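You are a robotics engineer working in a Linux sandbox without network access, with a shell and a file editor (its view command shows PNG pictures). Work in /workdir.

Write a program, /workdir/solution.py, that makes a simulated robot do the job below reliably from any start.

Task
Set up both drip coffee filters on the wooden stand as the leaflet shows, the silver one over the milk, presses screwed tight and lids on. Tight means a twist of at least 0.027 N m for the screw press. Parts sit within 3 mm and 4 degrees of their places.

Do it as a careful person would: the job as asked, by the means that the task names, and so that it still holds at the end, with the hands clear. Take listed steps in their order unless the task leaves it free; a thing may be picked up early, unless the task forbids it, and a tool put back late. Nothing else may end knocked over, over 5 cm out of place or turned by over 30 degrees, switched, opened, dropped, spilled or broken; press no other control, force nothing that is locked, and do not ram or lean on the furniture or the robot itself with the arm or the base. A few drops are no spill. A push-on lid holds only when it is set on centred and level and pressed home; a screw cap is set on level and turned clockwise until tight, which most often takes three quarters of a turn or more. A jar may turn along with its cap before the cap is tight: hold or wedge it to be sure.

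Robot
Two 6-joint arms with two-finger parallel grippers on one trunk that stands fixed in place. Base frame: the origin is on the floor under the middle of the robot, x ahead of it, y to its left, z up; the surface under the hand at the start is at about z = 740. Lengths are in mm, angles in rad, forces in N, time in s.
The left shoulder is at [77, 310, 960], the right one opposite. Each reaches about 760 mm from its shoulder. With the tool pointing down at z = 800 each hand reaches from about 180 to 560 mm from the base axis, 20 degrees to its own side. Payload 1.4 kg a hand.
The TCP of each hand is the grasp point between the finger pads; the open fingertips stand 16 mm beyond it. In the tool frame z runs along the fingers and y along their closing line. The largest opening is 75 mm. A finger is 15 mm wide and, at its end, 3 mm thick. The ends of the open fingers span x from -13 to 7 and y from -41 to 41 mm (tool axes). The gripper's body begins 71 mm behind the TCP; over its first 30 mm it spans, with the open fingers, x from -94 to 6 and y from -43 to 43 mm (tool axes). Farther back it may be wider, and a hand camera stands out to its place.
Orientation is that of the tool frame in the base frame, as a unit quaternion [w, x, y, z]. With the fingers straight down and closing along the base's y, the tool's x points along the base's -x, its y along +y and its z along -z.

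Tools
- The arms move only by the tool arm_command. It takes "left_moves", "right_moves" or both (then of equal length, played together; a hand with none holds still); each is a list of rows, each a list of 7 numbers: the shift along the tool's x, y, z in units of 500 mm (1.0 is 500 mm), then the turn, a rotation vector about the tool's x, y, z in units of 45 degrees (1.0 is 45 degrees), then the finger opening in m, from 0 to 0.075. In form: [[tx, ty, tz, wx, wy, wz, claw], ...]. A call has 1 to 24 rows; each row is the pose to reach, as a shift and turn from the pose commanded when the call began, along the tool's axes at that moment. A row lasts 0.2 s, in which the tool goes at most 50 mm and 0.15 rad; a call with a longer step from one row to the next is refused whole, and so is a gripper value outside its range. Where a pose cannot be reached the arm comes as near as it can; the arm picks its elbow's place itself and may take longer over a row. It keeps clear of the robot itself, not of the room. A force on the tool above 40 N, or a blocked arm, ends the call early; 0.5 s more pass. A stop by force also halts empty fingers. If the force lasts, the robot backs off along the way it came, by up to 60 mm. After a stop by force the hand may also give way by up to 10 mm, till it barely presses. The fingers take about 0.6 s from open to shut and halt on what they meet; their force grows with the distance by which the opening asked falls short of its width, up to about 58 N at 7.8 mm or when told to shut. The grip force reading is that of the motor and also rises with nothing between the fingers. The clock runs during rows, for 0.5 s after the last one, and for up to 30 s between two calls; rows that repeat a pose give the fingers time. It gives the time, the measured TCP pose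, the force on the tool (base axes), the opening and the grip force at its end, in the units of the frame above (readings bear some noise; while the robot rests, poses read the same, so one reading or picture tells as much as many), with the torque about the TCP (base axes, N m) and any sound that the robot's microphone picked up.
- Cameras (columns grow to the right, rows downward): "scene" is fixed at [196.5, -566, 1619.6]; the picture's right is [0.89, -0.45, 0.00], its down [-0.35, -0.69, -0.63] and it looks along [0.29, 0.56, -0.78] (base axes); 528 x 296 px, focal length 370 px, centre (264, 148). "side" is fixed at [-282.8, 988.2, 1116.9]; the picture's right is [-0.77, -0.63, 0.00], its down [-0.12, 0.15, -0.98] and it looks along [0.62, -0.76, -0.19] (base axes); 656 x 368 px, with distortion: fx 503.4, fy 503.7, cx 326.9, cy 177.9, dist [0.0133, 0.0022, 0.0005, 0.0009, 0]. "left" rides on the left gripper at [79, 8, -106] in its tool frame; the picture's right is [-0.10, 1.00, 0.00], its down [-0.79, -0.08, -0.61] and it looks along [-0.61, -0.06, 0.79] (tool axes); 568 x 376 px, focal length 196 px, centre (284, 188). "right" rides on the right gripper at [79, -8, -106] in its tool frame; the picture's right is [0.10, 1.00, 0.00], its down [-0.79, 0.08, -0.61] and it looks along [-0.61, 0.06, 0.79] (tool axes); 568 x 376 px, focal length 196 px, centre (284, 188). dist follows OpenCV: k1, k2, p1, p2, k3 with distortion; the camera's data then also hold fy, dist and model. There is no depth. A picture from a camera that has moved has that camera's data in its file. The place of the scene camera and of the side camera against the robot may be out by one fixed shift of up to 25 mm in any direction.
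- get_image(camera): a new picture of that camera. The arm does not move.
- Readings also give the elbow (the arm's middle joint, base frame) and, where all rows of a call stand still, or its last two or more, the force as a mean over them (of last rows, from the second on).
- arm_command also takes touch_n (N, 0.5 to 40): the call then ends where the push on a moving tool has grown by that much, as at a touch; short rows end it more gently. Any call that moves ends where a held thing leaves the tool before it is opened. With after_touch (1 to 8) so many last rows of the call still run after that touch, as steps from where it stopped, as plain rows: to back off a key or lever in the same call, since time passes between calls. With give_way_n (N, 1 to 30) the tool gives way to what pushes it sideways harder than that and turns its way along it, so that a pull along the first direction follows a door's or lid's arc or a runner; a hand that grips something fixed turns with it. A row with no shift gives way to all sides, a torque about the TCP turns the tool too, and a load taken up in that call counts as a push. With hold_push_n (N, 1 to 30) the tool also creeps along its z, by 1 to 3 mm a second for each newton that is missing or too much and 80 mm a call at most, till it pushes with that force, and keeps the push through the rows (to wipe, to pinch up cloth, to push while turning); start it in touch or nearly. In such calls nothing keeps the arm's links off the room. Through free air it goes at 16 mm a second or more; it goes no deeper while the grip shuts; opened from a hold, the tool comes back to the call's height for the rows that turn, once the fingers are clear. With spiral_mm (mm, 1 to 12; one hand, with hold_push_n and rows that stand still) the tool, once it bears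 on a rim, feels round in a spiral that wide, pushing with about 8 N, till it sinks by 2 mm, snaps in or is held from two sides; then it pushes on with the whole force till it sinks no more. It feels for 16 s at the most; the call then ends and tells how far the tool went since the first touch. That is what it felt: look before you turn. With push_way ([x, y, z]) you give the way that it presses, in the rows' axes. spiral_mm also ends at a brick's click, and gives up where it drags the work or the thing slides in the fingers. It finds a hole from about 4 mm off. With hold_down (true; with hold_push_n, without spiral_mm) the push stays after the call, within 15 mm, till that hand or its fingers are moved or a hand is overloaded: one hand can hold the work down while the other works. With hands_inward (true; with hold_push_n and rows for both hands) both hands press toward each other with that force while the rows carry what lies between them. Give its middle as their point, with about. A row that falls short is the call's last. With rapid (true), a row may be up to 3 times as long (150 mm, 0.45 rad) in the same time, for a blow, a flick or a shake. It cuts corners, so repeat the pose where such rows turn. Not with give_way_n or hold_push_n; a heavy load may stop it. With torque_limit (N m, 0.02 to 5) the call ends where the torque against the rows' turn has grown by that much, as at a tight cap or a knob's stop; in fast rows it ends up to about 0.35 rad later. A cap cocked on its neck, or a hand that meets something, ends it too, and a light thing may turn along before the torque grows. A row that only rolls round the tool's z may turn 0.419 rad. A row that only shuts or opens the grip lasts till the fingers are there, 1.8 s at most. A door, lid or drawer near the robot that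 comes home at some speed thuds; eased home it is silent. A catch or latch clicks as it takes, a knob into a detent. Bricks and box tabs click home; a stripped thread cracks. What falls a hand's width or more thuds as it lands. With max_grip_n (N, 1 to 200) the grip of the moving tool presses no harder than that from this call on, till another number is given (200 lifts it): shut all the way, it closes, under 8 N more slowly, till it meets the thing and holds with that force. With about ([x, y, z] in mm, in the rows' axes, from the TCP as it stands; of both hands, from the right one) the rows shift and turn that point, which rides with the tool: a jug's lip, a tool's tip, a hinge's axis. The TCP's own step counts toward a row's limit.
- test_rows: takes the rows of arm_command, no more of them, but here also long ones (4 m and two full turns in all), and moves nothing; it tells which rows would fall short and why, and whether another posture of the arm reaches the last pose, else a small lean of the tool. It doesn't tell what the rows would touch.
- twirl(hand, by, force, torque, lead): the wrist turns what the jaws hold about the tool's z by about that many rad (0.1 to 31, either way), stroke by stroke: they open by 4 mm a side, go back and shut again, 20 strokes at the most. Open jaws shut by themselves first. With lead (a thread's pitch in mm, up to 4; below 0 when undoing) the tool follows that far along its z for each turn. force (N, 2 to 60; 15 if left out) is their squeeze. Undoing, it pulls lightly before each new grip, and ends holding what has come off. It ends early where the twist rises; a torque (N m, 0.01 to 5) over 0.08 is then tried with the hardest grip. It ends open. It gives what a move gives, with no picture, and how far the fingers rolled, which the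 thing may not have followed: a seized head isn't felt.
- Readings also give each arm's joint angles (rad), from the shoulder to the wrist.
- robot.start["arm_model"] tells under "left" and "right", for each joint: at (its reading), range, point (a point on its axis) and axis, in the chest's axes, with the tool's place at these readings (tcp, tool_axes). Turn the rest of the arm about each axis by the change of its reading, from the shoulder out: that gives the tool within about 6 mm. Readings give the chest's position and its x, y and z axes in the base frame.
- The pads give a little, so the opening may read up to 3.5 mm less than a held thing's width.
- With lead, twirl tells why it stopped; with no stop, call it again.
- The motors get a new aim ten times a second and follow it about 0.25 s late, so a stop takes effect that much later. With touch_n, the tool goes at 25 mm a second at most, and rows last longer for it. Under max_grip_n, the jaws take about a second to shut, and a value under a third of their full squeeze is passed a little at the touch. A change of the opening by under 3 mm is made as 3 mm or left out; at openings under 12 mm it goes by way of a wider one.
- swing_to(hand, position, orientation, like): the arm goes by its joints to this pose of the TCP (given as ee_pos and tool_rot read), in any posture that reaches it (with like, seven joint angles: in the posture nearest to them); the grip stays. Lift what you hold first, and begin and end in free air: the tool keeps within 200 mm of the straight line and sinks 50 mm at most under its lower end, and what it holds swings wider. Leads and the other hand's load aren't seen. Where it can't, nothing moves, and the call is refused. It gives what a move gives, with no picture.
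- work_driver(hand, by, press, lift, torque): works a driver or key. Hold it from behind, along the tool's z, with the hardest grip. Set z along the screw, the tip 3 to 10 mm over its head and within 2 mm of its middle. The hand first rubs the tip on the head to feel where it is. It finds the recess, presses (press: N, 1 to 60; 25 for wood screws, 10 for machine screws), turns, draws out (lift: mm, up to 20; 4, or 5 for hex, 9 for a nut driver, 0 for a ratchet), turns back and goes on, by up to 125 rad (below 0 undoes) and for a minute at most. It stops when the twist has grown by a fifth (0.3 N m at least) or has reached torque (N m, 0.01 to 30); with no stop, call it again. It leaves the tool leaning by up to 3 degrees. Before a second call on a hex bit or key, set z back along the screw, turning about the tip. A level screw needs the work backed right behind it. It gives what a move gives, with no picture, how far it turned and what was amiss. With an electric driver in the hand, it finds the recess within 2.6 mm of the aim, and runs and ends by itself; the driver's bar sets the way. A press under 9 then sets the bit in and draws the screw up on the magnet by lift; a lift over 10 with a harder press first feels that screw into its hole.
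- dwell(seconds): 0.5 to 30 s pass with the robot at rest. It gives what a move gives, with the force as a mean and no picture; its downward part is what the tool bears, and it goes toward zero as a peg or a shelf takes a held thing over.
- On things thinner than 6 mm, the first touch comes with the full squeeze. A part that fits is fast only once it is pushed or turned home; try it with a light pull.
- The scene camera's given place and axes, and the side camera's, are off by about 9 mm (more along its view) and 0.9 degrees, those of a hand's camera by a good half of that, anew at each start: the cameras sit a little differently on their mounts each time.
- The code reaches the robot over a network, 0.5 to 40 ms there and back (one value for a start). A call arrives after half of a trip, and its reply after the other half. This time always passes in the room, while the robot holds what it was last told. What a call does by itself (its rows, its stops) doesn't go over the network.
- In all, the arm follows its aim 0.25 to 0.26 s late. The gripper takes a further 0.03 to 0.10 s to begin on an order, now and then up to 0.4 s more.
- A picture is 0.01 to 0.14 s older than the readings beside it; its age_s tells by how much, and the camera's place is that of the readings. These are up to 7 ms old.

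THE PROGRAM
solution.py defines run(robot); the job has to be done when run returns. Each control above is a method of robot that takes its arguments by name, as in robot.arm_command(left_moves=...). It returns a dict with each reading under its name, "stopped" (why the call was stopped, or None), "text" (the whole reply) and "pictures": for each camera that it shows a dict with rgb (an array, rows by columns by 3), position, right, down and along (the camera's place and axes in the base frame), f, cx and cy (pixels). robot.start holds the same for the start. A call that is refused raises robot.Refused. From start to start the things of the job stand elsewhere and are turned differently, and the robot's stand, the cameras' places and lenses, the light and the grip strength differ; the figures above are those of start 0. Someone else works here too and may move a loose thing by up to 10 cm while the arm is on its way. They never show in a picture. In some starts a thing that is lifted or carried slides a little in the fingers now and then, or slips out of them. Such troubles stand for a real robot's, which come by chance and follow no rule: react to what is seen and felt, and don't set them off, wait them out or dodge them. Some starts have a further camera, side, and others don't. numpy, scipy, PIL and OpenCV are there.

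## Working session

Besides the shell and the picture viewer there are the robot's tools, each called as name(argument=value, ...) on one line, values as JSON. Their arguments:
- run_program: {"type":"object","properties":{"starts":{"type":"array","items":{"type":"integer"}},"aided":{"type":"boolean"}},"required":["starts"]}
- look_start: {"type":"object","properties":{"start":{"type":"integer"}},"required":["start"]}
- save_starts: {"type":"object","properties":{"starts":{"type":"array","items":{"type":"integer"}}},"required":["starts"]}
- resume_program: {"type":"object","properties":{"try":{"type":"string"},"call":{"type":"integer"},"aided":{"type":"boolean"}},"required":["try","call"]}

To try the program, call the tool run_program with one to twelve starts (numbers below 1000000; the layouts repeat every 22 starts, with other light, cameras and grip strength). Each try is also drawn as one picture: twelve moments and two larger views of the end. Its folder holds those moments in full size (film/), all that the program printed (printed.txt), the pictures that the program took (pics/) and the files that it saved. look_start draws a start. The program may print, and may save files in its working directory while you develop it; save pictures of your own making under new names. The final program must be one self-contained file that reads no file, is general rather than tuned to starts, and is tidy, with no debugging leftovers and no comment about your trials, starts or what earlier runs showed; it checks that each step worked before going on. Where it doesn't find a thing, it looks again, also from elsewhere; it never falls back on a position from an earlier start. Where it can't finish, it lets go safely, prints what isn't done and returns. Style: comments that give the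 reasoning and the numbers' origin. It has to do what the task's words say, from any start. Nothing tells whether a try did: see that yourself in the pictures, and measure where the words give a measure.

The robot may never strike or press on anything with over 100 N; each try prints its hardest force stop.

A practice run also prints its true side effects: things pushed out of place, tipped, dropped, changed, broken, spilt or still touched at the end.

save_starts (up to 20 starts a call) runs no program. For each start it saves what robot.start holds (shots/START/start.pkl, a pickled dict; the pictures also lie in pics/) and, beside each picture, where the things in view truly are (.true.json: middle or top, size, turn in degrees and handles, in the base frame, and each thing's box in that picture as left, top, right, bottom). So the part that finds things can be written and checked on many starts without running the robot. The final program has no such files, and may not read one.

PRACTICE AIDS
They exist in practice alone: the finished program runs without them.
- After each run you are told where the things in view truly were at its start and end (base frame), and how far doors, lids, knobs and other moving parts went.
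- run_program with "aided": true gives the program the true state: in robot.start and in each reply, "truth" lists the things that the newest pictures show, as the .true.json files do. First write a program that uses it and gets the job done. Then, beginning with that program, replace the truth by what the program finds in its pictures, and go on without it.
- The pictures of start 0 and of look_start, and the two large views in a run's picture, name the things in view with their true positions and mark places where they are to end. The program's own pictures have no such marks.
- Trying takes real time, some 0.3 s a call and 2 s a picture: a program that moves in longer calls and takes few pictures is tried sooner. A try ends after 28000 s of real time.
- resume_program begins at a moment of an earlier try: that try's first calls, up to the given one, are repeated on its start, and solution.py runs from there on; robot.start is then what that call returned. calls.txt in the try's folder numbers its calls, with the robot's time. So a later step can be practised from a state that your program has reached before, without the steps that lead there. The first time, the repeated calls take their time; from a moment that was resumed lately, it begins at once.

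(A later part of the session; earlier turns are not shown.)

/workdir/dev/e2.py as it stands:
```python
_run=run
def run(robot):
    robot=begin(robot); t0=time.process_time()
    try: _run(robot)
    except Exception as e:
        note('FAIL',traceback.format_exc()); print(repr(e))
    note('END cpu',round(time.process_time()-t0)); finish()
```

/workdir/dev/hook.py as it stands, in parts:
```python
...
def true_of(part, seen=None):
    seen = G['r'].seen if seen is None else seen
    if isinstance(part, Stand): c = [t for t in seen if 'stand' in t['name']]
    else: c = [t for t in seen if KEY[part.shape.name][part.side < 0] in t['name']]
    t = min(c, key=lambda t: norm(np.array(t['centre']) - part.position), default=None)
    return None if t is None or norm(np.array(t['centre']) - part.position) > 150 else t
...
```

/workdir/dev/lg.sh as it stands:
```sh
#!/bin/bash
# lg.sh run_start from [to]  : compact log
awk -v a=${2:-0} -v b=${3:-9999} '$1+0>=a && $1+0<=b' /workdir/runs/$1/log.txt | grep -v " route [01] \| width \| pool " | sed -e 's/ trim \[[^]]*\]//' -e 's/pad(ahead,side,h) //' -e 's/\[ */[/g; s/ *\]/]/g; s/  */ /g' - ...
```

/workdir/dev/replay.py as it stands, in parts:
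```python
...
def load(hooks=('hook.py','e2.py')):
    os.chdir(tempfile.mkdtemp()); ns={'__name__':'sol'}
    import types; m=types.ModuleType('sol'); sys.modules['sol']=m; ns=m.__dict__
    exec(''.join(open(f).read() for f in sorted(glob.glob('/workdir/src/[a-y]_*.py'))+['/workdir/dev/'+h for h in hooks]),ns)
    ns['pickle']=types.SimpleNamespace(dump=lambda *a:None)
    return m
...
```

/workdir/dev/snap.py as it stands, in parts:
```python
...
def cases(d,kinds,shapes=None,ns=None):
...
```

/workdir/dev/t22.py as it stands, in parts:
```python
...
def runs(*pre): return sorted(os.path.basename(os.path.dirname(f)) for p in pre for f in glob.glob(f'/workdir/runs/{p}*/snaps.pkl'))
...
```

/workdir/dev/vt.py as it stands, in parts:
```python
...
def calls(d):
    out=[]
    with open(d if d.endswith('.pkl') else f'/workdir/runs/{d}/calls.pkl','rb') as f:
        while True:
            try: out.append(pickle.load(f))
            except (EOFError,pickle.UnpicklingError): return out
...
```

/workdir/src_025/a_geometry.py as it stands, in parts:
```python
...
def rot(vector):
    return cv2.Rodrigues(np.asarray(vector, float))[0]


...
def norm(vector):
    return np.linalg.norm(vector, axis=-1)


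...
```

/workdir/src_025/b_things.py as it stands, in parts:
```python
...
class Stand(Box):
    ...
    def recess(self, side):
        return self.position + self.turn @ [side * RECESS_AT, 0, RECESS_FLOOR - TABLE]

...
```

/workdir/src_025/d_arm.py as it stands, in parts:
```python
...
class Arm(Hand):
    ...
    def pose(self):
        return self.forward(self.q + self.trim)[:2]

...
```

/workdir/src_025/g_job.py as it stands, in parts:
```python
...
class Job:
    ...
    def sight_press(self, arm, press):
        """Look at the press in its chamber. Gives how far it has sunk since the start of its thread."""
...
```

```bash
cd /workdir && cat dev/replay.py dev/snap.py dev/t22.py; sed -n 436,450p runs/025_start31/calls.txt | cut -c1-200; ls runs/025_start31/pics | sed -n 95,125p; grep -n " screw " runs/025_start*/log.txt
```

```text
"""Replay a recorded run through the current code: replay(dir, hookfile, watch)"""
import sys,os,pickle,glob,tempfile
sys.path.insert(0,'/workdir/dev')
import vt
class End(BaseException): pass
class Fake:
    class Refused(Exception): pass
    def __init__(s,C): s.C=C; s.start=C[0][2]; s.i=0
    def __getattr__(s,name):
        def call(**kw):
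            if s.i+1>=len(s.C): raise End(f'ended at {s.i+1}')
            if s.C[s.i+1][0]!=name: raise End(f'diverged at {s.i+1} {name}')
            s.i+=1; return s.C[s.i][2]
        return call
def load(hooks=('hook.py','e2.py')):
    os.chdir(tempfile.mkdtemp()); ns={'__name__':'sol'}
    import types; m=types.ModuleType('sol'); sys.modules['sol']=m; ns=m.__dict__
    exec(''.join(open(f).read() for f in sorted(glob.glob('/workdir/src/[a-y]_*.py'))+['/workdir/dev/'+h for h in hooks]),ns)
    ns['pickle']=types.SimpleNamespace(dump=lambda *a:None)
    return m
def replay(d,watch=None,hooks=('hook.py','e2.py'),patch=None):
    m=load(hooks); R=Fake(vt.calls(d)); old=m.note
    if patch: patch(m)
    def note(*a):
        old(*a)
        if watch: watch(m,R.i,*a)
    m.note=note
    try: m.run(R)
    except End as e: print(e)
    return m,open('log.txt').read()
def shots(d,W,kinds=None,r=75,size=500,hooks=('hook.py','e2.py')):
    """overlay pictures at the given call numbers (also where the program failed)"""
    from vt import crop,overlay
    ims={}; last={}
    def patch(m):
        old=m.Arm.look
        def look(s): last['v']=old(s); last['n']=s.robot.n; last['arm']=s; return last['v']
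        m.Arm.look=look
    def watch(m,i,kind,*a):
        if i in W and last.get('n')==i and 'job' in m.G:
            J=m.G['job']; v=last['v']; T=[t for t in J.things() if m.norm(t.position-v.position)<170]
            ims[i]=crop(overlay(v,T,4),v,v.position+v.tool@[0,0,30],r,4,size)
            if i==max(W) and kind not in('hold','width'): raise End('done')
    m,log=replay(d,watch,hooks,patch); return [ims[k] for k in sorted(ims)],log
"""cases(run, kinds) -> (name, n, J, arm, part, truth lookup); the job is in the state just before that look"""
import sys,pickle,numpy as np
sys.path.insert(0,'/workdir/dev')
import replay,vt
m=replay.load(hooks=('hook.py',)); m._dump=lambda *a:None; m.note=lambda *a:None
np.set_printoptions(precision=1,suppress=True,linewidth=190)
def cases(d,kinds,shapes=None,ns=None):
    C=vt.calls(d)
    class R:
        start=C[0][2]
        def get_image(s,camera): return C[s.n][2]
    r=R(); m.G['r']=r; J=m.Job(r)
    for name,n,ai,pi,S in vt.calls(f'/workdir/runs/{d}/snaps.pkl'):
        if name not in kinds or n>=len(C) or ns and n not in ns: continue
        J.stand=m.Stand([0,0],0); J.clutter=[m.Box([0,0],0,c['half'],c['top']) for c in S['clutter']]
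        for t,s in zip([J.stand]+J.parts+J.clutter,[S['stand']]+S['parts']+S['clutter']):
            t.put(s['position'],s['turn'],np.zeros(6)); t.__dict__.update({k:s[k] for k in ('seated','tight','may_be_seated') if k in s})
        for a,s in zip(J.arms,S['arms']):
            a.error.value[:]=s['value']; a.__dict__.update({k:v for k,v in s.items() if k!='value'}); a.held=None if s['held'] is None else J.parts[s['held']]
            a.reading=next(C[i][2] for i in range(n,-1,-1) if C[i][0]!='get_image')
        m.G.update(S['gauge']); r.n=n; r.seen=[t for t in C[n][2].get('truth',[]) if 'size' in t]
        arm=J.arms[ai]; part=arm.held if pi is None else J.parts[pi]
        if shapes is None or part.shape.name in shapes: yield name,n,J,arm,part
def rel(J,arm,part):
    """(mine, true) offsets from the seat in the hand's heading"""
    t=m.true_of(part); u=m.true_of(part.below or J.stand); Y=m.rot(m.UP*np.arctan2(-arm.pose[1][0,1],arm.pose[1][1,1]))
    mine=(part.position-(part.below.position if part.below else J.stand.recess(part.side)))*[1,1,0]@Y+m.UP*(part.position[2]-J.seat(part)[2])
    if not(t and u): return mine,None
    c=np.array(u['centre'],float)
    if part.below is None:
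        d=m.rot(m.UP*np.radians(u['yaw']))[:,0]*60; c=min(c+d,c-d,key=lambda p:m.norm(p[:2]-t['centre'][:2]))
    return mine,(np.array(t['centre'])-c)*[1,1,0]@Y+m.UP*(t['centre'][2]-part.shape.height/2-J.seat(part)[2])
from snap import *
import glob,os
def score(runs,shapes,show=False):
    out={}
    for d in runs:
        for name,n,J,arm,part in cases(d,['sight_seat'],shapes):
            try: J.sight_seat(arm)
            except m.Trouble as e: print(d,n,e); continue
            mine,true=rel(J,arm,part)
            if true is not None and part.shape.entry-1<true[2]<part.shape.entry+12: out.setdefault((part.shape.name,part.side),{}).setdefault(d,[]).append(np.r_[mine-true,part.agreement*10])
    for k,v in sorted(out.items()):
        a=np.array([np.mean(x,0) for x in v.values()]); print(k,'mean',a.mean(0),'sd',a.std(0),'ahead',a[:,0],flush=True)
def runs(*pre): return sorted(os.path.basename(os.path.dirname(f)) for p in pre for f in glob.glob(f'/workdir/runs/{p}*/snaps.pkl'))
if __name__=='__main__': score(runs(*sys.argv[1].split(',')),sys.argv[2:] or None)
436 684.7 s get_image
437 685.5 s arm_command
438 686.8 s arm_command
439 688.2 s arm_command
440 689.1 s arm_command
441 690.2 s arm_command
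442 691.0 s arm_command
443 691.7 s arm_command
444 694.2 s arm_command
445 696.4 s arm_command
446 696.4 s get_image
447 698.5 s arm_command
448 702.8 s arm_command
449 705.2 s arm_command
450 705.2 s get_image
120_left.json
120_left.png
125_left.json
125_left.png
128_left.json
128_left.png
130_left.json
130_left.png
132_left.json
132_left.png
137_left.json
137_left.png
141_right.json
141_right.png
143_right.json
143_right.png
145_right.json
145_right.png
149_right.json
149_right.png
152_right.json
152_right.png
154_right.json
154_right.png
156_right.json
156_right.png
158_right.json
158_right.png
162_right.json
162_right.png
165_right.json
runs/025_start22/log.txt:140:202 291s screw 100.0 29.398564215984734 30 right
runs/025_start22/log.txt:232:440 720s screw 150 38.77758025122557 10 right
runs/025_start22/log.txt:300:675 1161s screw 150 38.646980594719906 10 right
runs/025_start23/log.txt:150:215 301s screw 150 -25.00296845060194 10 left
runs/025_start23/log.txt:239:436 701s screw 150 -39.67949342181121 10 left
runs/025_start24/log.txt:231:334 446s screw 50.0 27.629138760783135 40 right
runs/025_start24/log.txt:408:830 1140s screw 130.0 33.01753195271168 25 right
runs/025_start25/log.txt:150:217 325s screw 110.0 -25.3832083451153 35 left
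runs/025_start25/log.txt:238:439 719s screw 150 -34.92168174738598 15 left
runs/025_start27/log.txt:144:209 293s screw 120.0 -32.53665977590345 25 left
runs/025_start27/log.txt:227:420 660s screw 150.0 26.59923287337432 25 right
runs/025_start28/log.txt:146:208 286s screw 120.0 -24.52783789865763 25 left
runs/025_start28/log.txt:231:421 656s screw 130.0 31.373123380620797 30 right
runs/025_start29/log.txt:144:204 289s screw 120.0 -28.93281187475093 30 left
runs/025_start29/log.txt:231:420 690s screw 150 -39.87285624467039 10 left
runs/025_start31/log.txt:142:204 291s screw 90.0 30.233129247616787 35 right
runs/025_start31/log.txt:256:520 805s screw 150.0 39.66580142592851 20 right
```

```bash
cd /workdir && python - <<'E'
import cv2,numpy as np,glob
ims=[cv2.imread(f'runs/025_start31/pics/{n}_right.png') for n in (427,436,446)]
ims=[cv2.resize(i[110:330,150:420],None,fx=2,fy=2,interpolation=cv2.INTER_CUBIC) for i in ims]
cv2.imwrite('pics/a.png',np.hstack(ims))
import sys; sys.path.insert(0,'dev'); import vt
C=vt.calls('025_start31')
for i in range(434,450):
    n,kw,r=C[i]
    if n!='get_image': print(i,len(kw.get('right_moves',[])),r['right_ee_pos'],r['right_grip_width'],r['right_contact_force'],r['stopped'], kw.get('right_moves',[[0]])[-1][-1])
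    t=[t for t in r.get('truth',[]) if 'red filter' in t['name'] or 'press' in t['name'] and t['centre'][2]>800]
    if n=='get_image': print([(x['name'][-8:],x.get('centre'),x.get('tilt')) for x in t])
E
```

```text
[ WARN:0@0.010] global loadsave.cpp:275 findDecoder imread_('runs/025_start31/pics/427_right.png'): can't open/read file: check file path/integrity
[ WARN:0@0.018] global loadsave.cpp:275 findDecoder imread_('runs/025_start31/pics/446_right.png'): can't open/read file: check file path/integrity
Traceback (most recent call last):
  File "<stdin>", line 3, in <module>
TypeError: 'NoneType' object is not subscriptable
```

View /workdir/pics/a.png

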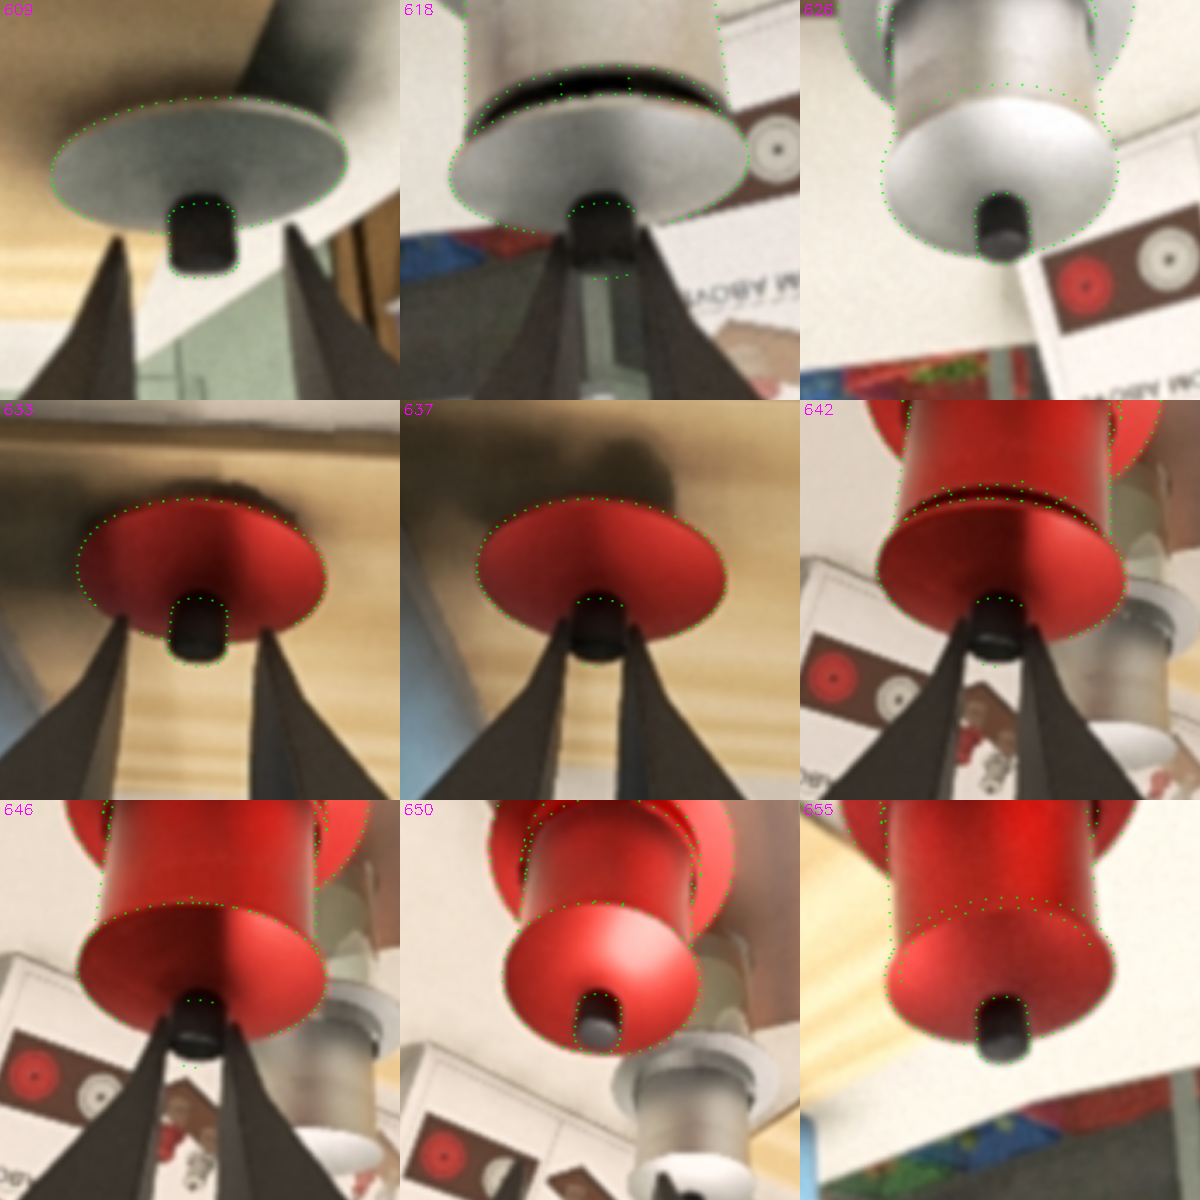

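```bash
cd /workdir && python - <<'E'
import cv2,numpy as np,glob
import sys; sys.path.insert(0,'dev'); import vt
C=vt.calls('025_start31')
ims=[C[n][2]['pictures']['right']['rgb'][...,::-1] for n in (427,436,446)]
ims=[cv2.resize(i[90:330,170:400],None,fx=2,fy=2,interpolation=cv2.INTER_CUBIC) for i in ims]
cv2.imwrite('pics/a.png',np.hstack(ims))
for i in range(434,450):
    n,kw,r=C[i]
    if n!='get_image': print(i,len(kw.get('right_moves',[])),r['right_ee_pos'],r['right_grip_width'],r['right_contact_force'],r['stopped'], kw.get('right_moves',[[0]])[-1][-1])
    t=[t for t in r.get('truth',[]) if 'red filter' in t['name'] or 'press' in t['name'] and t['centre'][2]>800]
    if n=='get_image': print([(x['name'][-8:],x.get('centre'),x.get('tilt')) for x in t])
E
```

```text
434 1 [538.8, -6.2, 902.4] 23.4 [-2.2, -0.6, -0.8] None 0.023
435 5 [540.0, -8.8, 894.2] 23.4 [-3.2, -1.0, -0.6] None 0.023
[('r saucer', [544.0, -6.0, 835.0], 0), (' chamber', [543.0, -7.0, 861.0], 0), ('lter lid', [452.0, -327.0, 760.0], 0), ('ew press', [543.0, -7.0, 868.0], 0)]
437 1 [539.9, -8.3, 894.8] 23.4 [0.0, 0.4, -0.2] None 0.023
438 1 [541.1, -9.0, 896.2] 13.6 [-0.2, 0.2, -0.4] None 0.0
439 4 [540.6, -8.9, 892.5] 13.6 [1.2, -0.3, 11.0] None 0.0
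440 16 [541.3, -5.8, 903.2] 13.6 [-2.3, -1.7, -1.2] stopped in row 2 (right hand): the torque grew by the amount asked; the commanded pose is now the measured one 0.0
441 3 [539.8, -7.2, 899.9] 13.6 [-1.4, -1.1, -1.0] None 0.0
442 1 [540.6, -8.9, 898.9] 13.6 [-0.4, -1.1, -0.3] None 0.0
443 1 [540.1, -8.1, 898.7] 23.4 [-0.4, 0.3, 0.5] None 0.023
444 10 [536.2, -5.9, 890.4] 21.7 [0.9, -0.6, -0.6] None 0.023
445 8 [525.1, -13.4, 922.8] 23.4 [0.1, 0.6, 0.3] None 0.023
[('r saucer', [545.0, -6.0, 835.0], 0), (' chamber', [540.0, -9.0, 869.0], 11), ('lter lid', [452.0, -327.0, 760.0], 0), ('ew press', [541.0, -8.0, 875.0], 11)]
447 7 [512.4, -21.3, 965.6] 23.4 [0.6, 0.2, -0.3] None 0.023
448 19 [258.4, -473.6, 969.5] 23.4 [-0.7, 0.8, -0.8] None 0.023
449 0 [258.5, -473.7, 969.6] 23.4 [-0.2, 1.1, 0.5] None 0
```

View /workdir/pics/a.png

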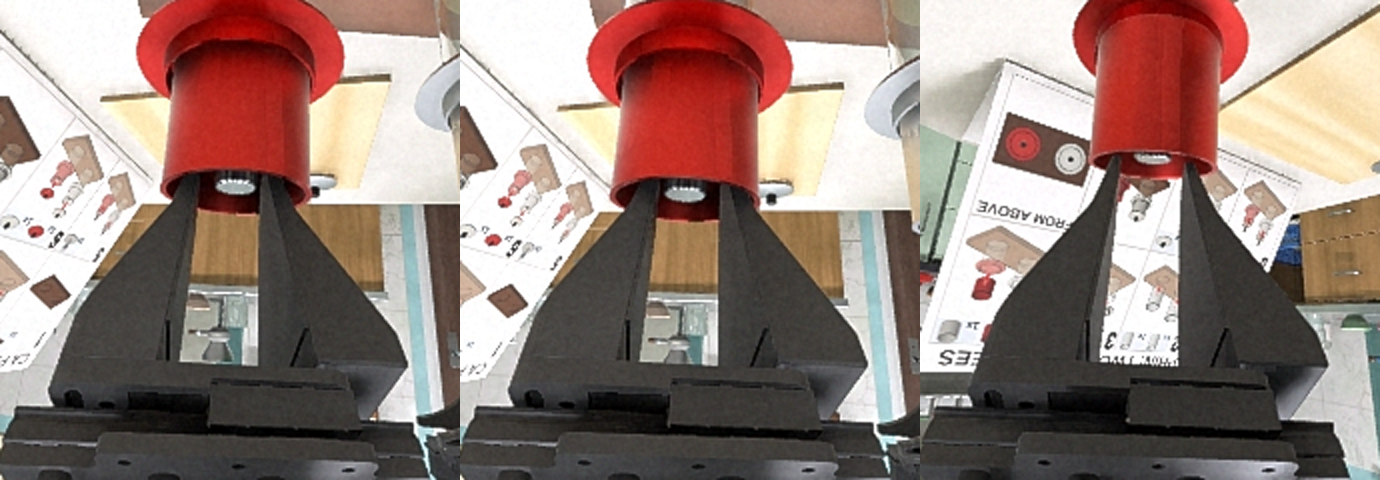

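```bash
cd /workdir && python - <<'E'
import re,glob,numpy as np
np.set_printoptions(precision=1,suppress=True,linewidth=200)
for f in sorted(glob.glob('runs/025*/log.txt')):
    cur=None
    def out():
        if cur and cur['m']:
            m=np.array(cur['m']); print(f[9:16],cur['h'],'n',len(m),'mean',m.mean(0),'min',m.min(0),'max',m.max(0),'z last',m[-4:,2],'firm',''.join('X' if x else '.' for x in cur['f']), 'sunk',cur['s'][-1])
    for l in open(f):
        w=l.split()
        if w[2:3]==['screw']: out(); cur=dict(h=(int(float(w[3])),w[5],w[6][0]),m=[],f=[],s=[])
        if w[2:3]==['knob']: cur['m'].append([float(x) for x in re.findall(r'-?\d+\.?\d*',l.split('miss')[1])])
        if w[2:3]==['stroke']: cur['f'].append(w[3]=='True')
        if w[2:3]==['press']: cur['s'].append(w[5])
    out()
E
```

```text
start22 (100, '30', 'r') n 23 mean [-0.1 -0.1  0.1] min [-3.2 -2.5 -2.2] max [1.8 2.6 1.2] z last [ 0.1 -0.   0.5 -2.2] firm .....................XX sunk 4.4
start22 (150, '10', 'r') n 17 mean [0.2 0.  0.4] min [-0.8 -3.8 -2.3] max [2.2 3.3 6. ] z last [-2.3 -0.2  5.4  6. ] firm ..............XX sunk 1.9
start22 (150, '10', 'r') n 2 mean [0.2 0.8 0.1] min [-2.  -1.2 -2.3] max [2.5 2.7 2.4] z last [ 2.4 -2.3] firm XX sunk 4.5
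start23 (150, '10', 'l') n 16 mean [0.3 0.1 0.4] min [-1.5 -2.7 -3.4] max [2.9 2.9 4.9] z last [-1.3  1.9  1.6 -3.4] firm ..............XX sunk 4.6
start23 (150, '10', 'l') n 16 mean [0.  0.5 0.2] min [-1.8 -1.9 -2.8] max [1.8 4.6 2.4] z last [ 0.4 -0.   0.4  1.4] firm ..............XX sunk 3.8
start24 (50, '40', 'r') n 45 mean [0. 0. 0.] min [-2.3 -2.3 -2.9] max [2.8 2.1 1.9] z last [-0.6 -0.5 -0.5 -2.9] firm ...........................................XX sunk 4.7
start24 (130, '25', 'r') n 18 mean [-0.1 -0.   0.4] min [-1.5 -2.5 -0.7] max [1.1 3.6 3.6] z last [-0.4  0.2 -0.1  3.6] firm ................XX sunk 3.9
start25 (110, '35', 'l') n 21 mean [-0.  0. -0.] min [-1.5 -1.6 -2.8] max [1.2 1.7 1.2] z last [ 0.5  0.4  0.  -2.8] firm ...................XX sunk 4.7
start25 (150, '15', 'l') n 16 mean [ 0.5 -0.   0.4] min [-0.6 -1.9 -0.9] max [1.6 1.3 4.3] z last [ 0.2  2.1 -0.2  4.3] firm ..............XX sunk 3.9
start27 (120, '25', 'l') n 20 mean [0.1 0.1 0. ] min [-2.  -1.4 -3.3] max [2.  1.7 1. ] z last [-0.4  0.2 -0.7 -3.3] firm ..................XX sunk 4.8
start27 (150, '25', 'r') n 16 mean [-0.2  0.3  0.1] min [-1.9 -1.1 -1.2] max [1.  3.3 0.7] z last [ 0.2 -0.1  0.6 -0.4] firm ..............XX sunk 4.4
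start28 (120, '25', 'l') n 20 mean [-0.1 -0.1 -0.1] min [-2.  -2.4 -4.3] max [1.2 2.4 1. ] z last [ 0.9 -0.3 -0.4 -4.3] firm ..................XX sunk 4.6
start28 (130, '30', 'r') n 18 mean [ 0.2 -0.  -0.1] min [-3.1 -1.9 -4.1] max [2.7 4.3 1. ] z last [-0.7  0.2  0.9 -4.1] firm ................XX sunk 4.5
start29 (120, '30', 'l') n 20 mean [ 0.  -0.2  0. ] min [-1.5 -2.8 -4.5] max [2.2 3.4 2. ] z last [-0.2  0.3  0.3 -4.5] firm ..................XX sunk 4.6
start29 (150, '10', 'l') n 16 mean [-0.1  0.6  0.3] min [-1.1 -1.5 -0.9] max [1.1 2.1 2. ] z last [ 0.4 -0.6 -0.3  0.3] firm ..............XX sunk 3.5
start31 (90, '35', 'r') n 26 mean [-0.1 -0.3 -0.1] min [-1.7 -2.2 -4.3] max [1.3 1.9 2.2] z last [-1.3  2.2 -1.9 -4.3] firm ........................XX sunk 3.7
start31 (150, '20', 'r') n 16 mean [ 0.1 -0.2  0.3] min [-2.  -2.2 -2.5] max [1.8 2.9 5.4] z last [ 0.5 -0.   1.9  5.4] firm ..............XX sunk 4.6
```

```bash
cd /workdir && W=150 dev/lg.sh 025_start22 615 700 | head -40; cd dev && time python t22.py 025 2>&1 | tail -20
```

```text
615 1075s stroke True Tz 0.04 F [-0.1 1.6 3.1] w 13.4
620 1079s press a0.77/0.73 sunk 1.9 true 4 rel 216.0 ch -2.0 [420.0, -19.0, 861.0] 0
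620 1079s knob miss [0.7 -2.8 6.]
622 1081s SETBACK the right arm was stopped: stopped in row 1 (right hand): the held thing left the tool; the commanded pose is now the measured one
625 1085s route -29 1
668 1148s stand 0.71
668 1148s route -41 1
670 1152s seated rel [0.5 0.1 -0.5] true [0. 0. -4.] t1.6/0 a 0.72 0.94 0.76 0.68 0.53 F [-1.1 0.2 0.]
670 1152s askew rel [14.9 4.7 16.1] true [0. 0. -4.] t19.4/0 a 0.46 F [-1.1 0.2 0.]
670 1152s route -41 1
671 1156s route -41 1
673 1159s seated rel [-2.2 -0. -2.5] true [0. 0. -4.] t0.7/0 a 0.74 0.84 0.86 0.88 0.88 F [0. 0.7 0.]
673 1159s route -24 1
675 1161s seated rel [-0.7 -0.2 1.1] true [-0.9 0.5 0.] t0.9/0 a 0.77 0.84 0.82 0.90 F [0.1 0.4 0.2]
675 1161s surveyed [-0.9 -0.6 0.] t0/0 [0.4 0.8 -0.] t0/0 [0.7 -0.8 0.5] t0/0 [0.9 1.5 0.5] t0/0 [1. -0.8 0.] t0/0 [1.4 0.9 -0.] t0/0 [-113.7 18.8 4.5
675 1161s screw 150 38.646980594719906 10 right
675 1161s route -8 1
677 1167s press a0.62/0.83 sunk 1.0 true 4 rel 216.0 ch 3.0 [419.0, -17.0, 861.0] 0
679 1168s press a0.66/0.79 sunk 2.7 true 4 rel 216.0 ch 3.0 [419.0, -17.0, 861.0] 0
682 1174s press a0.74/0.73 sunk 2.5 true 4 rel 216.0 ch 3.0 [419.0, -17.0, 861.0] 0
682 1174s knob miss [2.5 2.7 2.4]
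686 1179s stroke True Tz -0.01 F [-0.2 -0.6 0.2] w 13.4
691 1183s press a0.64/0.86 sunk 3.9 true 4 rel 213.0 ch 1.0 [418.0, -19.0, 861.0] 0
691 1183s knob miss [-2. -1.2 -2.3]
695 1188s stroke True Tz -0.01 F [0.2 0. 0.7] w 13.6
('chamber', -1) mean [-0.8 -0.2  0.7  9. ] sd [0.4 0.4 0.2 0.4] ahead [-1.  -0.1 -0.9 -0.7 -0.2 -1.  -1.6 -0.6]
('chamber', 1) mean [-0.8  0.1  0.5  8.8] sd [0.7 0.3 0.7 0.4] ahead [-0.3 -1.2 -1.7  0.2 -0.6 -1.   0.1 -1.9]
('glass', -1) mean [ 0.7 -0.   0.5  7.6] sd [1.2 0.4 0.4 0.4] ahead [ 2.2  0.2  1.4 -0.7  1.3 -0.7 -0.1  2.9  0.3]
('glass', 1) mean [-0.  -0.2  1.   8.1] sd [1.3 0.1 0.8 0.7] ahead [ 0.5  0.1 -3.2 -0.2  1.3  0.   1.3  0.6 -0.5]
('lid', -1) mean [-0.5  0.1  1.6  8.8] sd [0.8 0.4 0.4 0.3] ahead [-1.4 -0.  -0.7  0.2 -0.4  0.3 -0.3 -2.1]
('lid', 1) mean [-1.3  0.4  1.4  8.6] sd [0.6 0.2 0.6 0.5] ahead [-2.4 -1.4 -1.7 -0.5 -1.7 -1.5 -0.3 -1.2]
('press', -1) mean [ 0.8  0.2 -0.2  8.6] sd [2.  0.2 0.4 0.4] ahead [-0.7  5.   0.6  3.2 -0.6 -0.5  0.  -0.5]
('press', 1) mean [ 0.6  0.1 -0.2  8.7] sd [1.6 0.2 0.3 0.3] ahead [ 0.7 -0.3  4.3  1.3 -1.3  0.5 -0.2  0.2]
('saucer', -1) mean [0.8 0.2 0.9 7.8] sd [0.7 0.4 0.5 0.4] ahead [ 1.6  1.4 -0.2 -0.4  1.7  0.3  0.9  0.9]
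('saucer', 1) mean [ 0.2 -0.1  0.8  8.1] sd [0.8 0.5 0.3 0.3] ahead [-0.9  1.4 -0.3  0.4 -1.2  0.   0.3  1.2  0.9]
real	0m24.582s
user	0m23.581s
sys	0m1.443s
```

```bash
cd /workdir && python - <<'E'
import numpy as np,glob,os
import sys; sys.path.insert(0,'dev'); import vt
np.set_printoptions(precision=1,suppress=True,linewidth=200)
for d in sorted(glob.glob('runs/025*')):
    C=vt.calls(os.path.basename(d))
    for i,(n,kw,r) in enumerate(C):
        if n=='arm_command' and r.get('stopped') and 'torque' in r['stopped']:
            h='left' if 'left_moves' in kw else 'right'
            p=lambda k:np.array(C[k][2][h+'_ee_pos'])-C[i-2][2][h+'_ee_pos']
            f=lambda k:C[k][2][h+'_contact_force'][2]
            print(d[-2:],i,r['stopped'][11:17],'of',len(kw[h+'_moves']),'push',p(i-1),f(i-1),'stop',p(i),f(i),'then',p(i+1),p(i+2)[2],p(i+3)[2],'dt',round(r['time_s']-C[i-1][2]['time_s'],1))
print(C[440][2]['text'][:900])
E
```

```text
22 402 row 12 of 18 push [-1.3 -0.3 -2.4] 8.3 stop [-0.4  5.9  1.7] -0.7 then [-2.6  4.6  1.4] 1.8999999999999773 2.300000000000068 dt 5.3
22 411 row 3  of 18 push [ 0.3 -1.6 -2.9] 7.5 stop [2.6 2.7 8.3] -0.8 then [1.4 0.7 0.6] 0.0 -0.7999999999999545 dt 1.0
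22 606 row 13 of 24 push [-1.6  0.5 -2.5] 10.1 stop [-4.1  0.5 -1.4] 1.1 then [-3.7  1.  -0.9] -0.7000000000000455 -0.3000000000000682 dt 5.9
22 615 row 3  of 24 push [-3.2 -1.1 -3.5] 8.1 stop [-4.  -0.2 -2.8] 3.1 then [-3.2 -1.1 -2.4] -2.1000000000000227 -2.0 dt 1.0
22 686 row 3  of 24 push [-0.7 -0.2 -2.1] 8.5 stop [ 1.2 -1.1 -0.4] 0.2 then [ 1.1 -1.2 -0.4] -0.2999999999999545 -0.39999999999997726 dt 1.1
22 695 row 3  of 24 push [-3.   0.7 -2.6] 10.1 stop [-0.6  0.  -1.5] 0.7 then [-0.6  0.4 -1.4] -1.5 -1.5 dt 0.9
23 380 row 14 of 24 push [-1.1  0.8 -3.7] 5.9 stop [ 1.3 -1.2 -1. ] 0.7 then [ 1.2 -1.6 -1.1] -1.1000000000000227 -1.0 dt 5.8
23 389 row 3  of 24 push [-0.7 -0.9 -3.1] 9.9 stop [-1.1 -0.9 -0.1] 0.9 then [-1.3 -1.1  0.8] 0.39999999999997726 0.0 dt 1.0
23 602 row 11 of 24 push [ 0.3  1.6 -3.2] 7.8 stop [ 0.4  0.5 -1. ] 0.6 then [ 1.4 -0.4  1.6] 2.1000000000000227 2.3999999999999773 dt 4.5
23 611 row 11 of 24 push [-1.3 -0.3 -4.4] 7.9 stop [ 1.6 -1.  -2.3] 0.1 then [ 1.3 -1.3 -2.1] -2.099999999999909 -2.199999999999932 dt 4.1
24 732 row 6  of 11 push [-1.3 -0.5 -4.5] 10.6 stop [-1.1  5.7  0.3] 0.2 then [-2.6  4.7 -1. ] -0.8999999999999773 -1.0 dt 3.3
24 741 row 3  of 11 push [-2.  -1.1 -5.5] 8.3 stop [-0.5  1.4  3. ] -0.6 then [-0.6  0.8  0.9] 0.7000000000000455 1.2000000000000455 dt 1.1
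24 985 row 15 of 22 push [-0.5 -0.6 -2.7] 10.5 stop [-5.3  5.7 -0.5] 1.4 then [-5.3  5.7  0.3] 0.2999999999999545 -0.900000000000091 dt 6.3
24 994 row 3  of 22 push [-0.5 -0.1 -5.3] 6.1 stop [-0.3  1.   1.8] -1.0 then [1.5 1.9 4.4] 3.5 3.6000000000000227 dt 1.0
25 399 row 13 of 19 push [-2.5 -0.6 -1.8] 9.9 stop [ 4.2  3.8 -2.3] 3.9 then [ 4.   3.3 -2.2] -2.199999999999932 -3.0 dt 5.3
25 408 row 3  of 19 push [-1.5 -1.5 -2.1] 8.3 stop [2.7 0.4 6.1] -0.3 then [ 2.6 -0.9  2.8] -0.10000000000002274 0.20000000000004547 dt 1.1
25 605 row 13 of 24 push [-0.1  0.4 -1.3] 9.6 stop [ 1.6  0.4 -0.3] -0.2 then [ 2.3  1.  -0.3] -0.599999999999909 -0.6999999999999318 dt 3.8
25 614 row 2  of 24 push [-0.6  0.6 -1.5] 9.3 stop [-1.5  0.9  1.2] -0.5 then [0.7 0.2 1.4] 1.1999999999999318 1.7999999999999545 dt 0.9
27 382 row 3  of 21 push [-1.1  1.1 -1.5] 9.5 stop [-0.5  1.8  1.8] 0.6 then [-1.3  1.8  1.8] 1.8000000000000682 1.8000000000000682 dt 1.1
27 391 row 3  of 21 push [-0.2  1.3 -1.8] 11.0 stop [0.8 2.  4.3] -0.1 then [1.4 1.8 2.3] 0.7000000000000455 1.5 dt 1.0
27 585 row 13 of 24 push [-0.7 -0.7 -1.1] 8.3 stop [ 0.4  3.8 -6.4] 0.5 then [-1.4  3.1 -6.2] -5.599999999999909 -3.2999999999999545 dt 4.2
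27 594 row 4  of 24 push [ 0.6 -0.7 -1.8] 7.4 stop [ 0.1  2.5 -2.7] 0.1 then [ 0.4  2.  -1.2] -1.1999999999999318 -0.6999999999999318 dt 1.5
28 381 row 3  of 21 push [-1.2  0.  -1.7] 10.0 stop [-0.9  2.8  2.8] -1.1 then [-1.2  2.6  2.5] 2.5 2.5 dt 1.0
28 390 row 3  of 21 push [-2.  0. -2.] 11.6 stop [-0.8  4.1  2.5] 0.6 then [-1.4  3.5  2.3] 2.2999999999999545 2.7000000000000455 dt 1.0
28 576 row 16 of 22 push [-0.6 -0.8 -3.2] 9.3 stop [-3.5  7.7  1.7] 3.2 then [-2.8  6.6  1.4] 1.7000000000000455 0.0 dt 6.2
28 585 row 3  of 22 push [ 0.6 -0.2 -4.1] 8.6 stop [0.3 3.2 1.9] -0.1 then [ 2.1  2.  -0.1] 0.20000000000004547 0.8000000000000682 dt 1.5
29 377 row 5  of 21 push [-1.1  0.5 -2.1] 9.2 stop [-0.5  3.1  3.1] -1.1 then [0.1 2.5 0.6] 0.10000000000002274 1.5 dt 2.2
29 386 row 3  of 21 push [-1.1  0.2 -2.5] 11.2 stop [0.1 3.9 1.9] -1.7 then [1.1 4.1 2.2] 2.199999999999932 2.0 dt 1.5
29 586 row 12 of 24 push [-0.9  1.1 -2.4] 7.1 stop [-2.4  0.1 -0.3] -0.6 then [-1.3 -0.1  1.4] 0.8000000000000682 1.2000000000000455 dt 4.6
29 595 row 3  of 24 push [-0.9  0.  -2.2] 9.8 stop [-0.6  0.1 -0.6] 0.1 then [-0.4  1.2  0. ] 0.10000000000002274 2.3999999999999773 dt 1.2
31 431 row 3  of 16 push [-1.  -1.3 -3.3] 10.1 stop [-3.4  2.3  3.3] -0.1 then [-3.6  1.9  4.4] 4.5 4.600000000000023 dt 1.4
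31 440 row 2  of 16 push [-0.5  0.1 -3.7] 11.0 stop [0.2 3.2 7. ] -1.2 then [-1.3  1.8  3.7] 2.699999999999932 2.5 dt 0.9
31 686 row 13 of 24 push [-0.4  0.1 -2.1] 8.4 stop [-4.4  0.9  0.8] -1.0 then [-4.3  0.5  1.5] 1.5 1.6000000000000227 dt 4.2
31 695 row 3  of 24 push [ 0.2 -0.6 -2.8] 7.4 stop [-2.  -0.3  2.5] -1.5 then [0.3 1.5 1.5] 1.8999999999999773 1.3999999999999773 dt 1.1
time_s: 689.1
left_ee_pos: [267.7, 452.2, 991.2]
left_tool_rot: [-0.028, 0.023, 0.999, 0.004]
left_contact_force: [-0.4, -0.1, -0.1]
left_wrist_torque: [-0.01, -0.01, 0.01]
left_grip_width: 65.1
left_gripper_force: 0.1
left_joint angles: [-0.518, 0.119, 0.0, 1.665, 1.4, 1.606, -0.564]
left_elbow: [105.1, 325.2, 1222.0]
right_ee_pos: [541.3, -5.8, 903.2]
right_tool_rot: [0.265, -0.59, 0.738, 0.193]
right_contact_force: [-2.3, -1.7, -1.2]
right_wrist_torque: [0.05, -0.02, -0.02]
right_grip_width: 13.6
right_gripper_force: 22.3
right_joint angles: [0.459, 0.911, 0.0, 0.881, 0.867, 1.087, -0.77]
right_elbow: [265.0, -199.1, 1122.1]
right joints allow a turn about the tool's z of: [2.793, -1.222]
chest position: [-0.1, -0.1, 960.0]
chest axes: [[1.0, 0.0, 0.0], [0.0, 1.0, 0.0], [0.0, 0.0, 1.0]]
stopped in row 2 (right hand): the torque grew by the amount asked; the commanded pose is now the m
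```

```bash
cd /workdir && cat > dev/ends.py <<'E'
"""final true offsets of the stacks from the recess axes"""
import numpy as np,glob,os,sys
sys.path.insert(0,'/workdir/dev'); import vt
np.set_printoptions(precision=1,suppress=True,linewidth=200)
K=[('glass of','silver filter saucer','silver filter chamber','screw press','silver filter lid'),('tumbler','red filter saucer','red filter chamber','screw press','red filter lid')]
for d in sorted(sum([glob.glob(f'/workdir/runs/{p}*') for p in sys.argv[1:]],[])):
    C=vt.calls(os.path.basename(d)); T={}
    for n,kw,r in C:
        for t in r.get('truth',[]):
            if 'size' in t: T.setdefault(t['name'],[]).append(t)
    st=[v[-1] for k,v in T.items() if 'stand' in k][0]; c=np.array(st['centre'][:2]); u=np.array([np.cos(np.radians(st['yaw'])),np.sin(np.radians(st['yaw']))]); u*=np.sign(u[1])
    for side,keys in zip((1,-1),K):
        R=c+60*side*u; o=[]
        for k in keys:
            L=[t for n,v in T.items() if k in n for t in v if np.linalg.norm(t['centre'][:2]-R)<25]
            o.append(np.array(L[-1]['centre'][:2])-R if L else np.array([np.nan]*2))
        print(d[-11:],side,*o,'max %.1f'%max(np.linalg.norm(x) for x in o))
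E
python dev/ends.py 025_start2[2-57-9] 025_start31; python - <<'E'
import json,glob
f=sorted(glob.glob('/workdir/shots/*/*.true.json')+glob.glob('/workdir/shots/*/pics/*.true.json'))[0]
d=json.load(open(f)); print(f, type(d)); print(json.dumps(d)[:1500])
E
```

```text
025_start22 1 [ 1.3 -0.4] [ 2.3 -1.4] [ 3.3 -2.4] [ 3.3 -2.4] [ 4.3 -3.4] max 5.4
025_start22 -1 [-0.3 -0.6] [0.7 0.4] [0.7 0.4] [0.7 0.4] [0.7 0.4] max 0.8
025_start23 1 [ 0.6 -1.1] [ 0.6 -2.1] [ 1.6 -2.1] [ 1.6 -2.1] [ 2.6 -3.1] max 4.1
025_start23 -1 [ 1.4 -0.9] [ 2.4 -2.9] [ 3.4 -3.9] [ 3.4 -3.9] [ 3.4 -2.9] max 5.1
025_start24 1 [-0.9 -0.2] [-1.9 -1.2] [-2.9 -2.2] [-2.9 -2.2] [-1.9 -2.2] max 3.6
025_start24 -1 [-1.1 -0.8] [-1.1  0.2] [-1.1  0.2] [-1.1  0.2] [-0.1  1.2] max 1.4
025_start25 1 [ 1.5 -0.5] [ 1.5 -1.5] [ 2.5 -2.5] [ 2.5 -2.5] [ 3.5 -3.5] max 5.0
025_start25 -1 [-0.5 -1.5] [ 1.5 -1.5] [ 2.5 -2.5] [ 2.5 -2.5] [ 2.5 -1.5] max 3.5
025_start27 1 [0.6 0.7] [ 1.6 -0.3] [ 3.6 -0.3] [ 3.6 -0.3] [2.6 0.7] max 3.6
025_start27 -1 [0.4 1.3] [1.4 2.3] [0.4 2.3] [0.4 2.3] [1.4 3.3] max 3.5
025_start28 1 [1. 0.] [ 2. -2.] [ 3. -2.] [ 3. -2.] [ 5. -2.] max 5.3
025_start28 -1 [-1. -0.] [-2. -1.] [-2. -2.] [-2. -2.] [-1. -2.] max 2.8
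025_start29 1 [1.  1.5] [0.  1.5] [-1.   1.5] [-1.   1.5] [-1.   1.5] max 1.8
025_start29 -1 [ 1.  -0.5] [1.  0.5] [2.  1.5] [2.  1.5] [1.  2.5] max 2.7
025_start31 1 [ 1.7 -1.5] [-0.3 -0.5] [-1.3 -0.5] [-1.3 -0.5] [-0.3 -0.5] max 2.2
025_start31 -1 [-0.7 -0.5] [-1.7 -0.5] [-0.7 -0.5] [-0.7 -0.5] [0.3 0.5] max 1.8
/workdir/shots/0/pics/000_left.true.json <class 'dict'>
{"time_s": 0.0, "things": [{"name": "wooden coffee stand", "centre": [475.0, -27.0, 750.0], "size": [230.0, 120.0, 21.0], "yaw": 171.0, "tilt": 0, "foot_top_z": [740.0, 761.0], "box": [40, 180, 148, 256]}, {"name": "glass of condensed milk", "centre": [628.0, 272.0, 789.0], "size": [56.0, 56.0, 82.0], "yaw": -165.0, "tilt": 0, "foot_top_z": [748.0, 830.0], "box": [231, 246, 251, 287]}, {"name": "silver filter saucer", "centre": [542.0, -183.0, 756.0], "size": [80.0, 80.0, 17.0], "yaw": 147.0, "tilt": 0, "foot_top_z": [748.0, 765.0], "box": [48, 236, 84, 256]}, {"name": "silver filter chamber", "centre": [620.0, 400.0, 774.0], "size": [52.0, 52.0, 52.0], "yaw": 61.0, "tilt": 0, "foot_top_z": [748.0, 800.0], "box": [276, 241, 298, 270]}, {"name": "silver filter lid", "centre": [460.0, 390.0, 760.0], "size": [58.0, 58.0, 25.0], "yaw": -117.0, "tilt": 0, "foot_top_z": [748.0, 773.0], "box": [260, 191, 287, 213]}, {"name": "empty coffee tumbler", "centre": [649.0, -217.0, 789.0], "size": [56.0, 56.0, 82.0], "yaw": -23.0, "tilt": 0, "foot_top_z": [748.0, 830.0], "box": [48, 262, 96, 300]}, {"name": "red filter saucer", "centre": [490.0, 215.0, 756.0], "size": [80.0, 80.0, 17.0], "yaw": -79.0, "tilt": 0, "foot_top_z": [748.0, 765.0], "box": [183, 207, 196, 220]}, {"name": "red filter chamber", "centre": [571.0, -356.0, 774.0], "size": [52.0, 52.0, 52.0], "yaw": 41.0, "tilt": 0, "foot_top_z": [748.0, 800.0], "box":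 [0, 249, 34, 277]}, {"name": "red filter lid", "centre": [475.0, -347
```

```bash
cd /workdir/dev && cat > t23.py <<'E'
from snap import *
from t22 import runs
def true_off(J,part):
    t=m.true_of(part); u=m.true_of(J.stand) or J.ts
    c=np.array(u['centre'],float); d=m.rot(m.UP*np.radians(u['yaw']))[:,0]*60; c=min(c+d,c-d,key=lambda p:m.norm(p[:2]-t['centre'][:2]))
    return (np.array(t['centre'])-c)*[1,1,0]
for d in runs(*sys.argv[1].split(',')):
    out={}
    for name,n,J,arm,part in cases(d,['sight_press']):
        try: J.sight_press(arm,part)
        except m.Trouble as e: print(d,n,e); continue
        J.ts=m.true_of(J.stand) or getattr(J,'ts',None)
        Y=m.rot(m.UP*np.arctan2(-arm.pose[1][0,1],arm.pose[1][1,1])); ch=part.below
        mine=(ch.position-J.stand.recess(ch.side))*[1,1,0]; true=true_off(J,ch)
        out.setdefault(part.side,[]).append(np.r_[((mine-true)@Y)[:2],(true@Y)[:2],np.degrees(np.arccos(-arm.pose[1][2,2])),J.stand.points_seen,10*J.stand.agreement])
    for k,v in out.items():
        v=np.array(v[2:-1]); print(d,k,len(v),'err',v[:,:2].mean(0),'sd',v[:,:2].std(0),'true',v[:,2:4].mean(0),v[:,2:4].std(0),'tilt,pts,agree',v[:,4:].mean(0))
E
python t23.py 025
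```

```text
025_start22 -1 23 err [ 0.8 -0.2] sd [0.3 0.3] true [-1.9  1.4] [0.9 0.9] tilt,pts,agree [30.  98.6  7. ]
025_start22 1 21 err [-2.2  0. ] sd [1.1 0.5] true [-2.1 -2.2] [1.8 1. ] tilt,pts,agree [10.1 67.9  7.8]
025_start23 1 16 err [ 0.2 -0.8] sd [0.6 0.3] true [-0.7 -3.1] [0.5 0.9] tilt,pts,agree [10.  46.8  9.2]
025_start23 -1 16 err [-0.6  0.3] sd [0.8 0.3] true [ 0.5 -3.5] [0.8 1.5] tilt,pts,agree [10.  84.2  7.8]
025_start24 1 45 err [0.9 0.6] sd [0.3 0.3] true [-0.7  3.1] [1.1 0.8] tilt,pts,agree [40.  55.4  5.9]
025_start24 -1 18 err [0.2 0.3] sd [0.7 0.3] true [0.2 2.2] [0.7 1.2] tilt,pts,agree [25.  73.3  7.7]
025_start25 1 21 err [ 0.3 -0.1] sd [0.3 0.3] true [-0.2 -1.1] [1.2 1.1] tilt,pts,agree [35.  62.1  7.4]
025_start25 -1 16 err [-0.3  1.1] sd [0.4 0.3] true [-1.7 -1.7] [1.  1.2] tilt,pts,agree [15.  84.4  8.6]
025_start27 1 20 err [ 1.4 -0.8] sd [0.3 0.4] true [2.1 1.4] [0.7 1. ] tilt,pts,agree [25.  54.4  7.2]
025_start27 -1 16 err [-1.   0.6] sd [0.6 0.4] true [0.4 0.8] [0.7 0.5] tilt,pts,agree [25.  81.4  7.8]
025_start28 1 20 err [-0.   0.1] sd [0.2 0.4] true [-0.7 -1.1] [0.6 0.9] tilt,pts,agree [25.  52.5  8. ]
025_start28 -1 18 err [0.1 0.6] sd [0.3 0.2] true [-1.2  0.1] [1.3 1.8] tilt,pts,agree [30.  60.9  8.4]
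025_start29 1 20 err [ 0.3 -0.2] sd [0.4 0.4] true [-0.2  1. ] [1.  1.3] tilt,pts,agree [30.  54.1  7.4]
025_start29 -1 16 err [-0.5  0.8] sd [0.5 0.4] true [ 2.  -1.6] [1.1 1.7] tilt,pts,agree [10.  75.5  8.3]
025_start31 446 the red filter's press isn't to be seen in its chamber
025_start31 -1 25 err [0.5 0.3] sd [0.4 0.3] true [-1.3  1.4] [0.8 1.7] tilt,pts,agree [ 35.  107.7   7.1]
025_start31 1 16 err [-0.5  0.6] sd [0.5 0.3] true [-3.2  0.3] [0.7 1.3] tilt,pts,agree [20.1 59.7  8. ]
```

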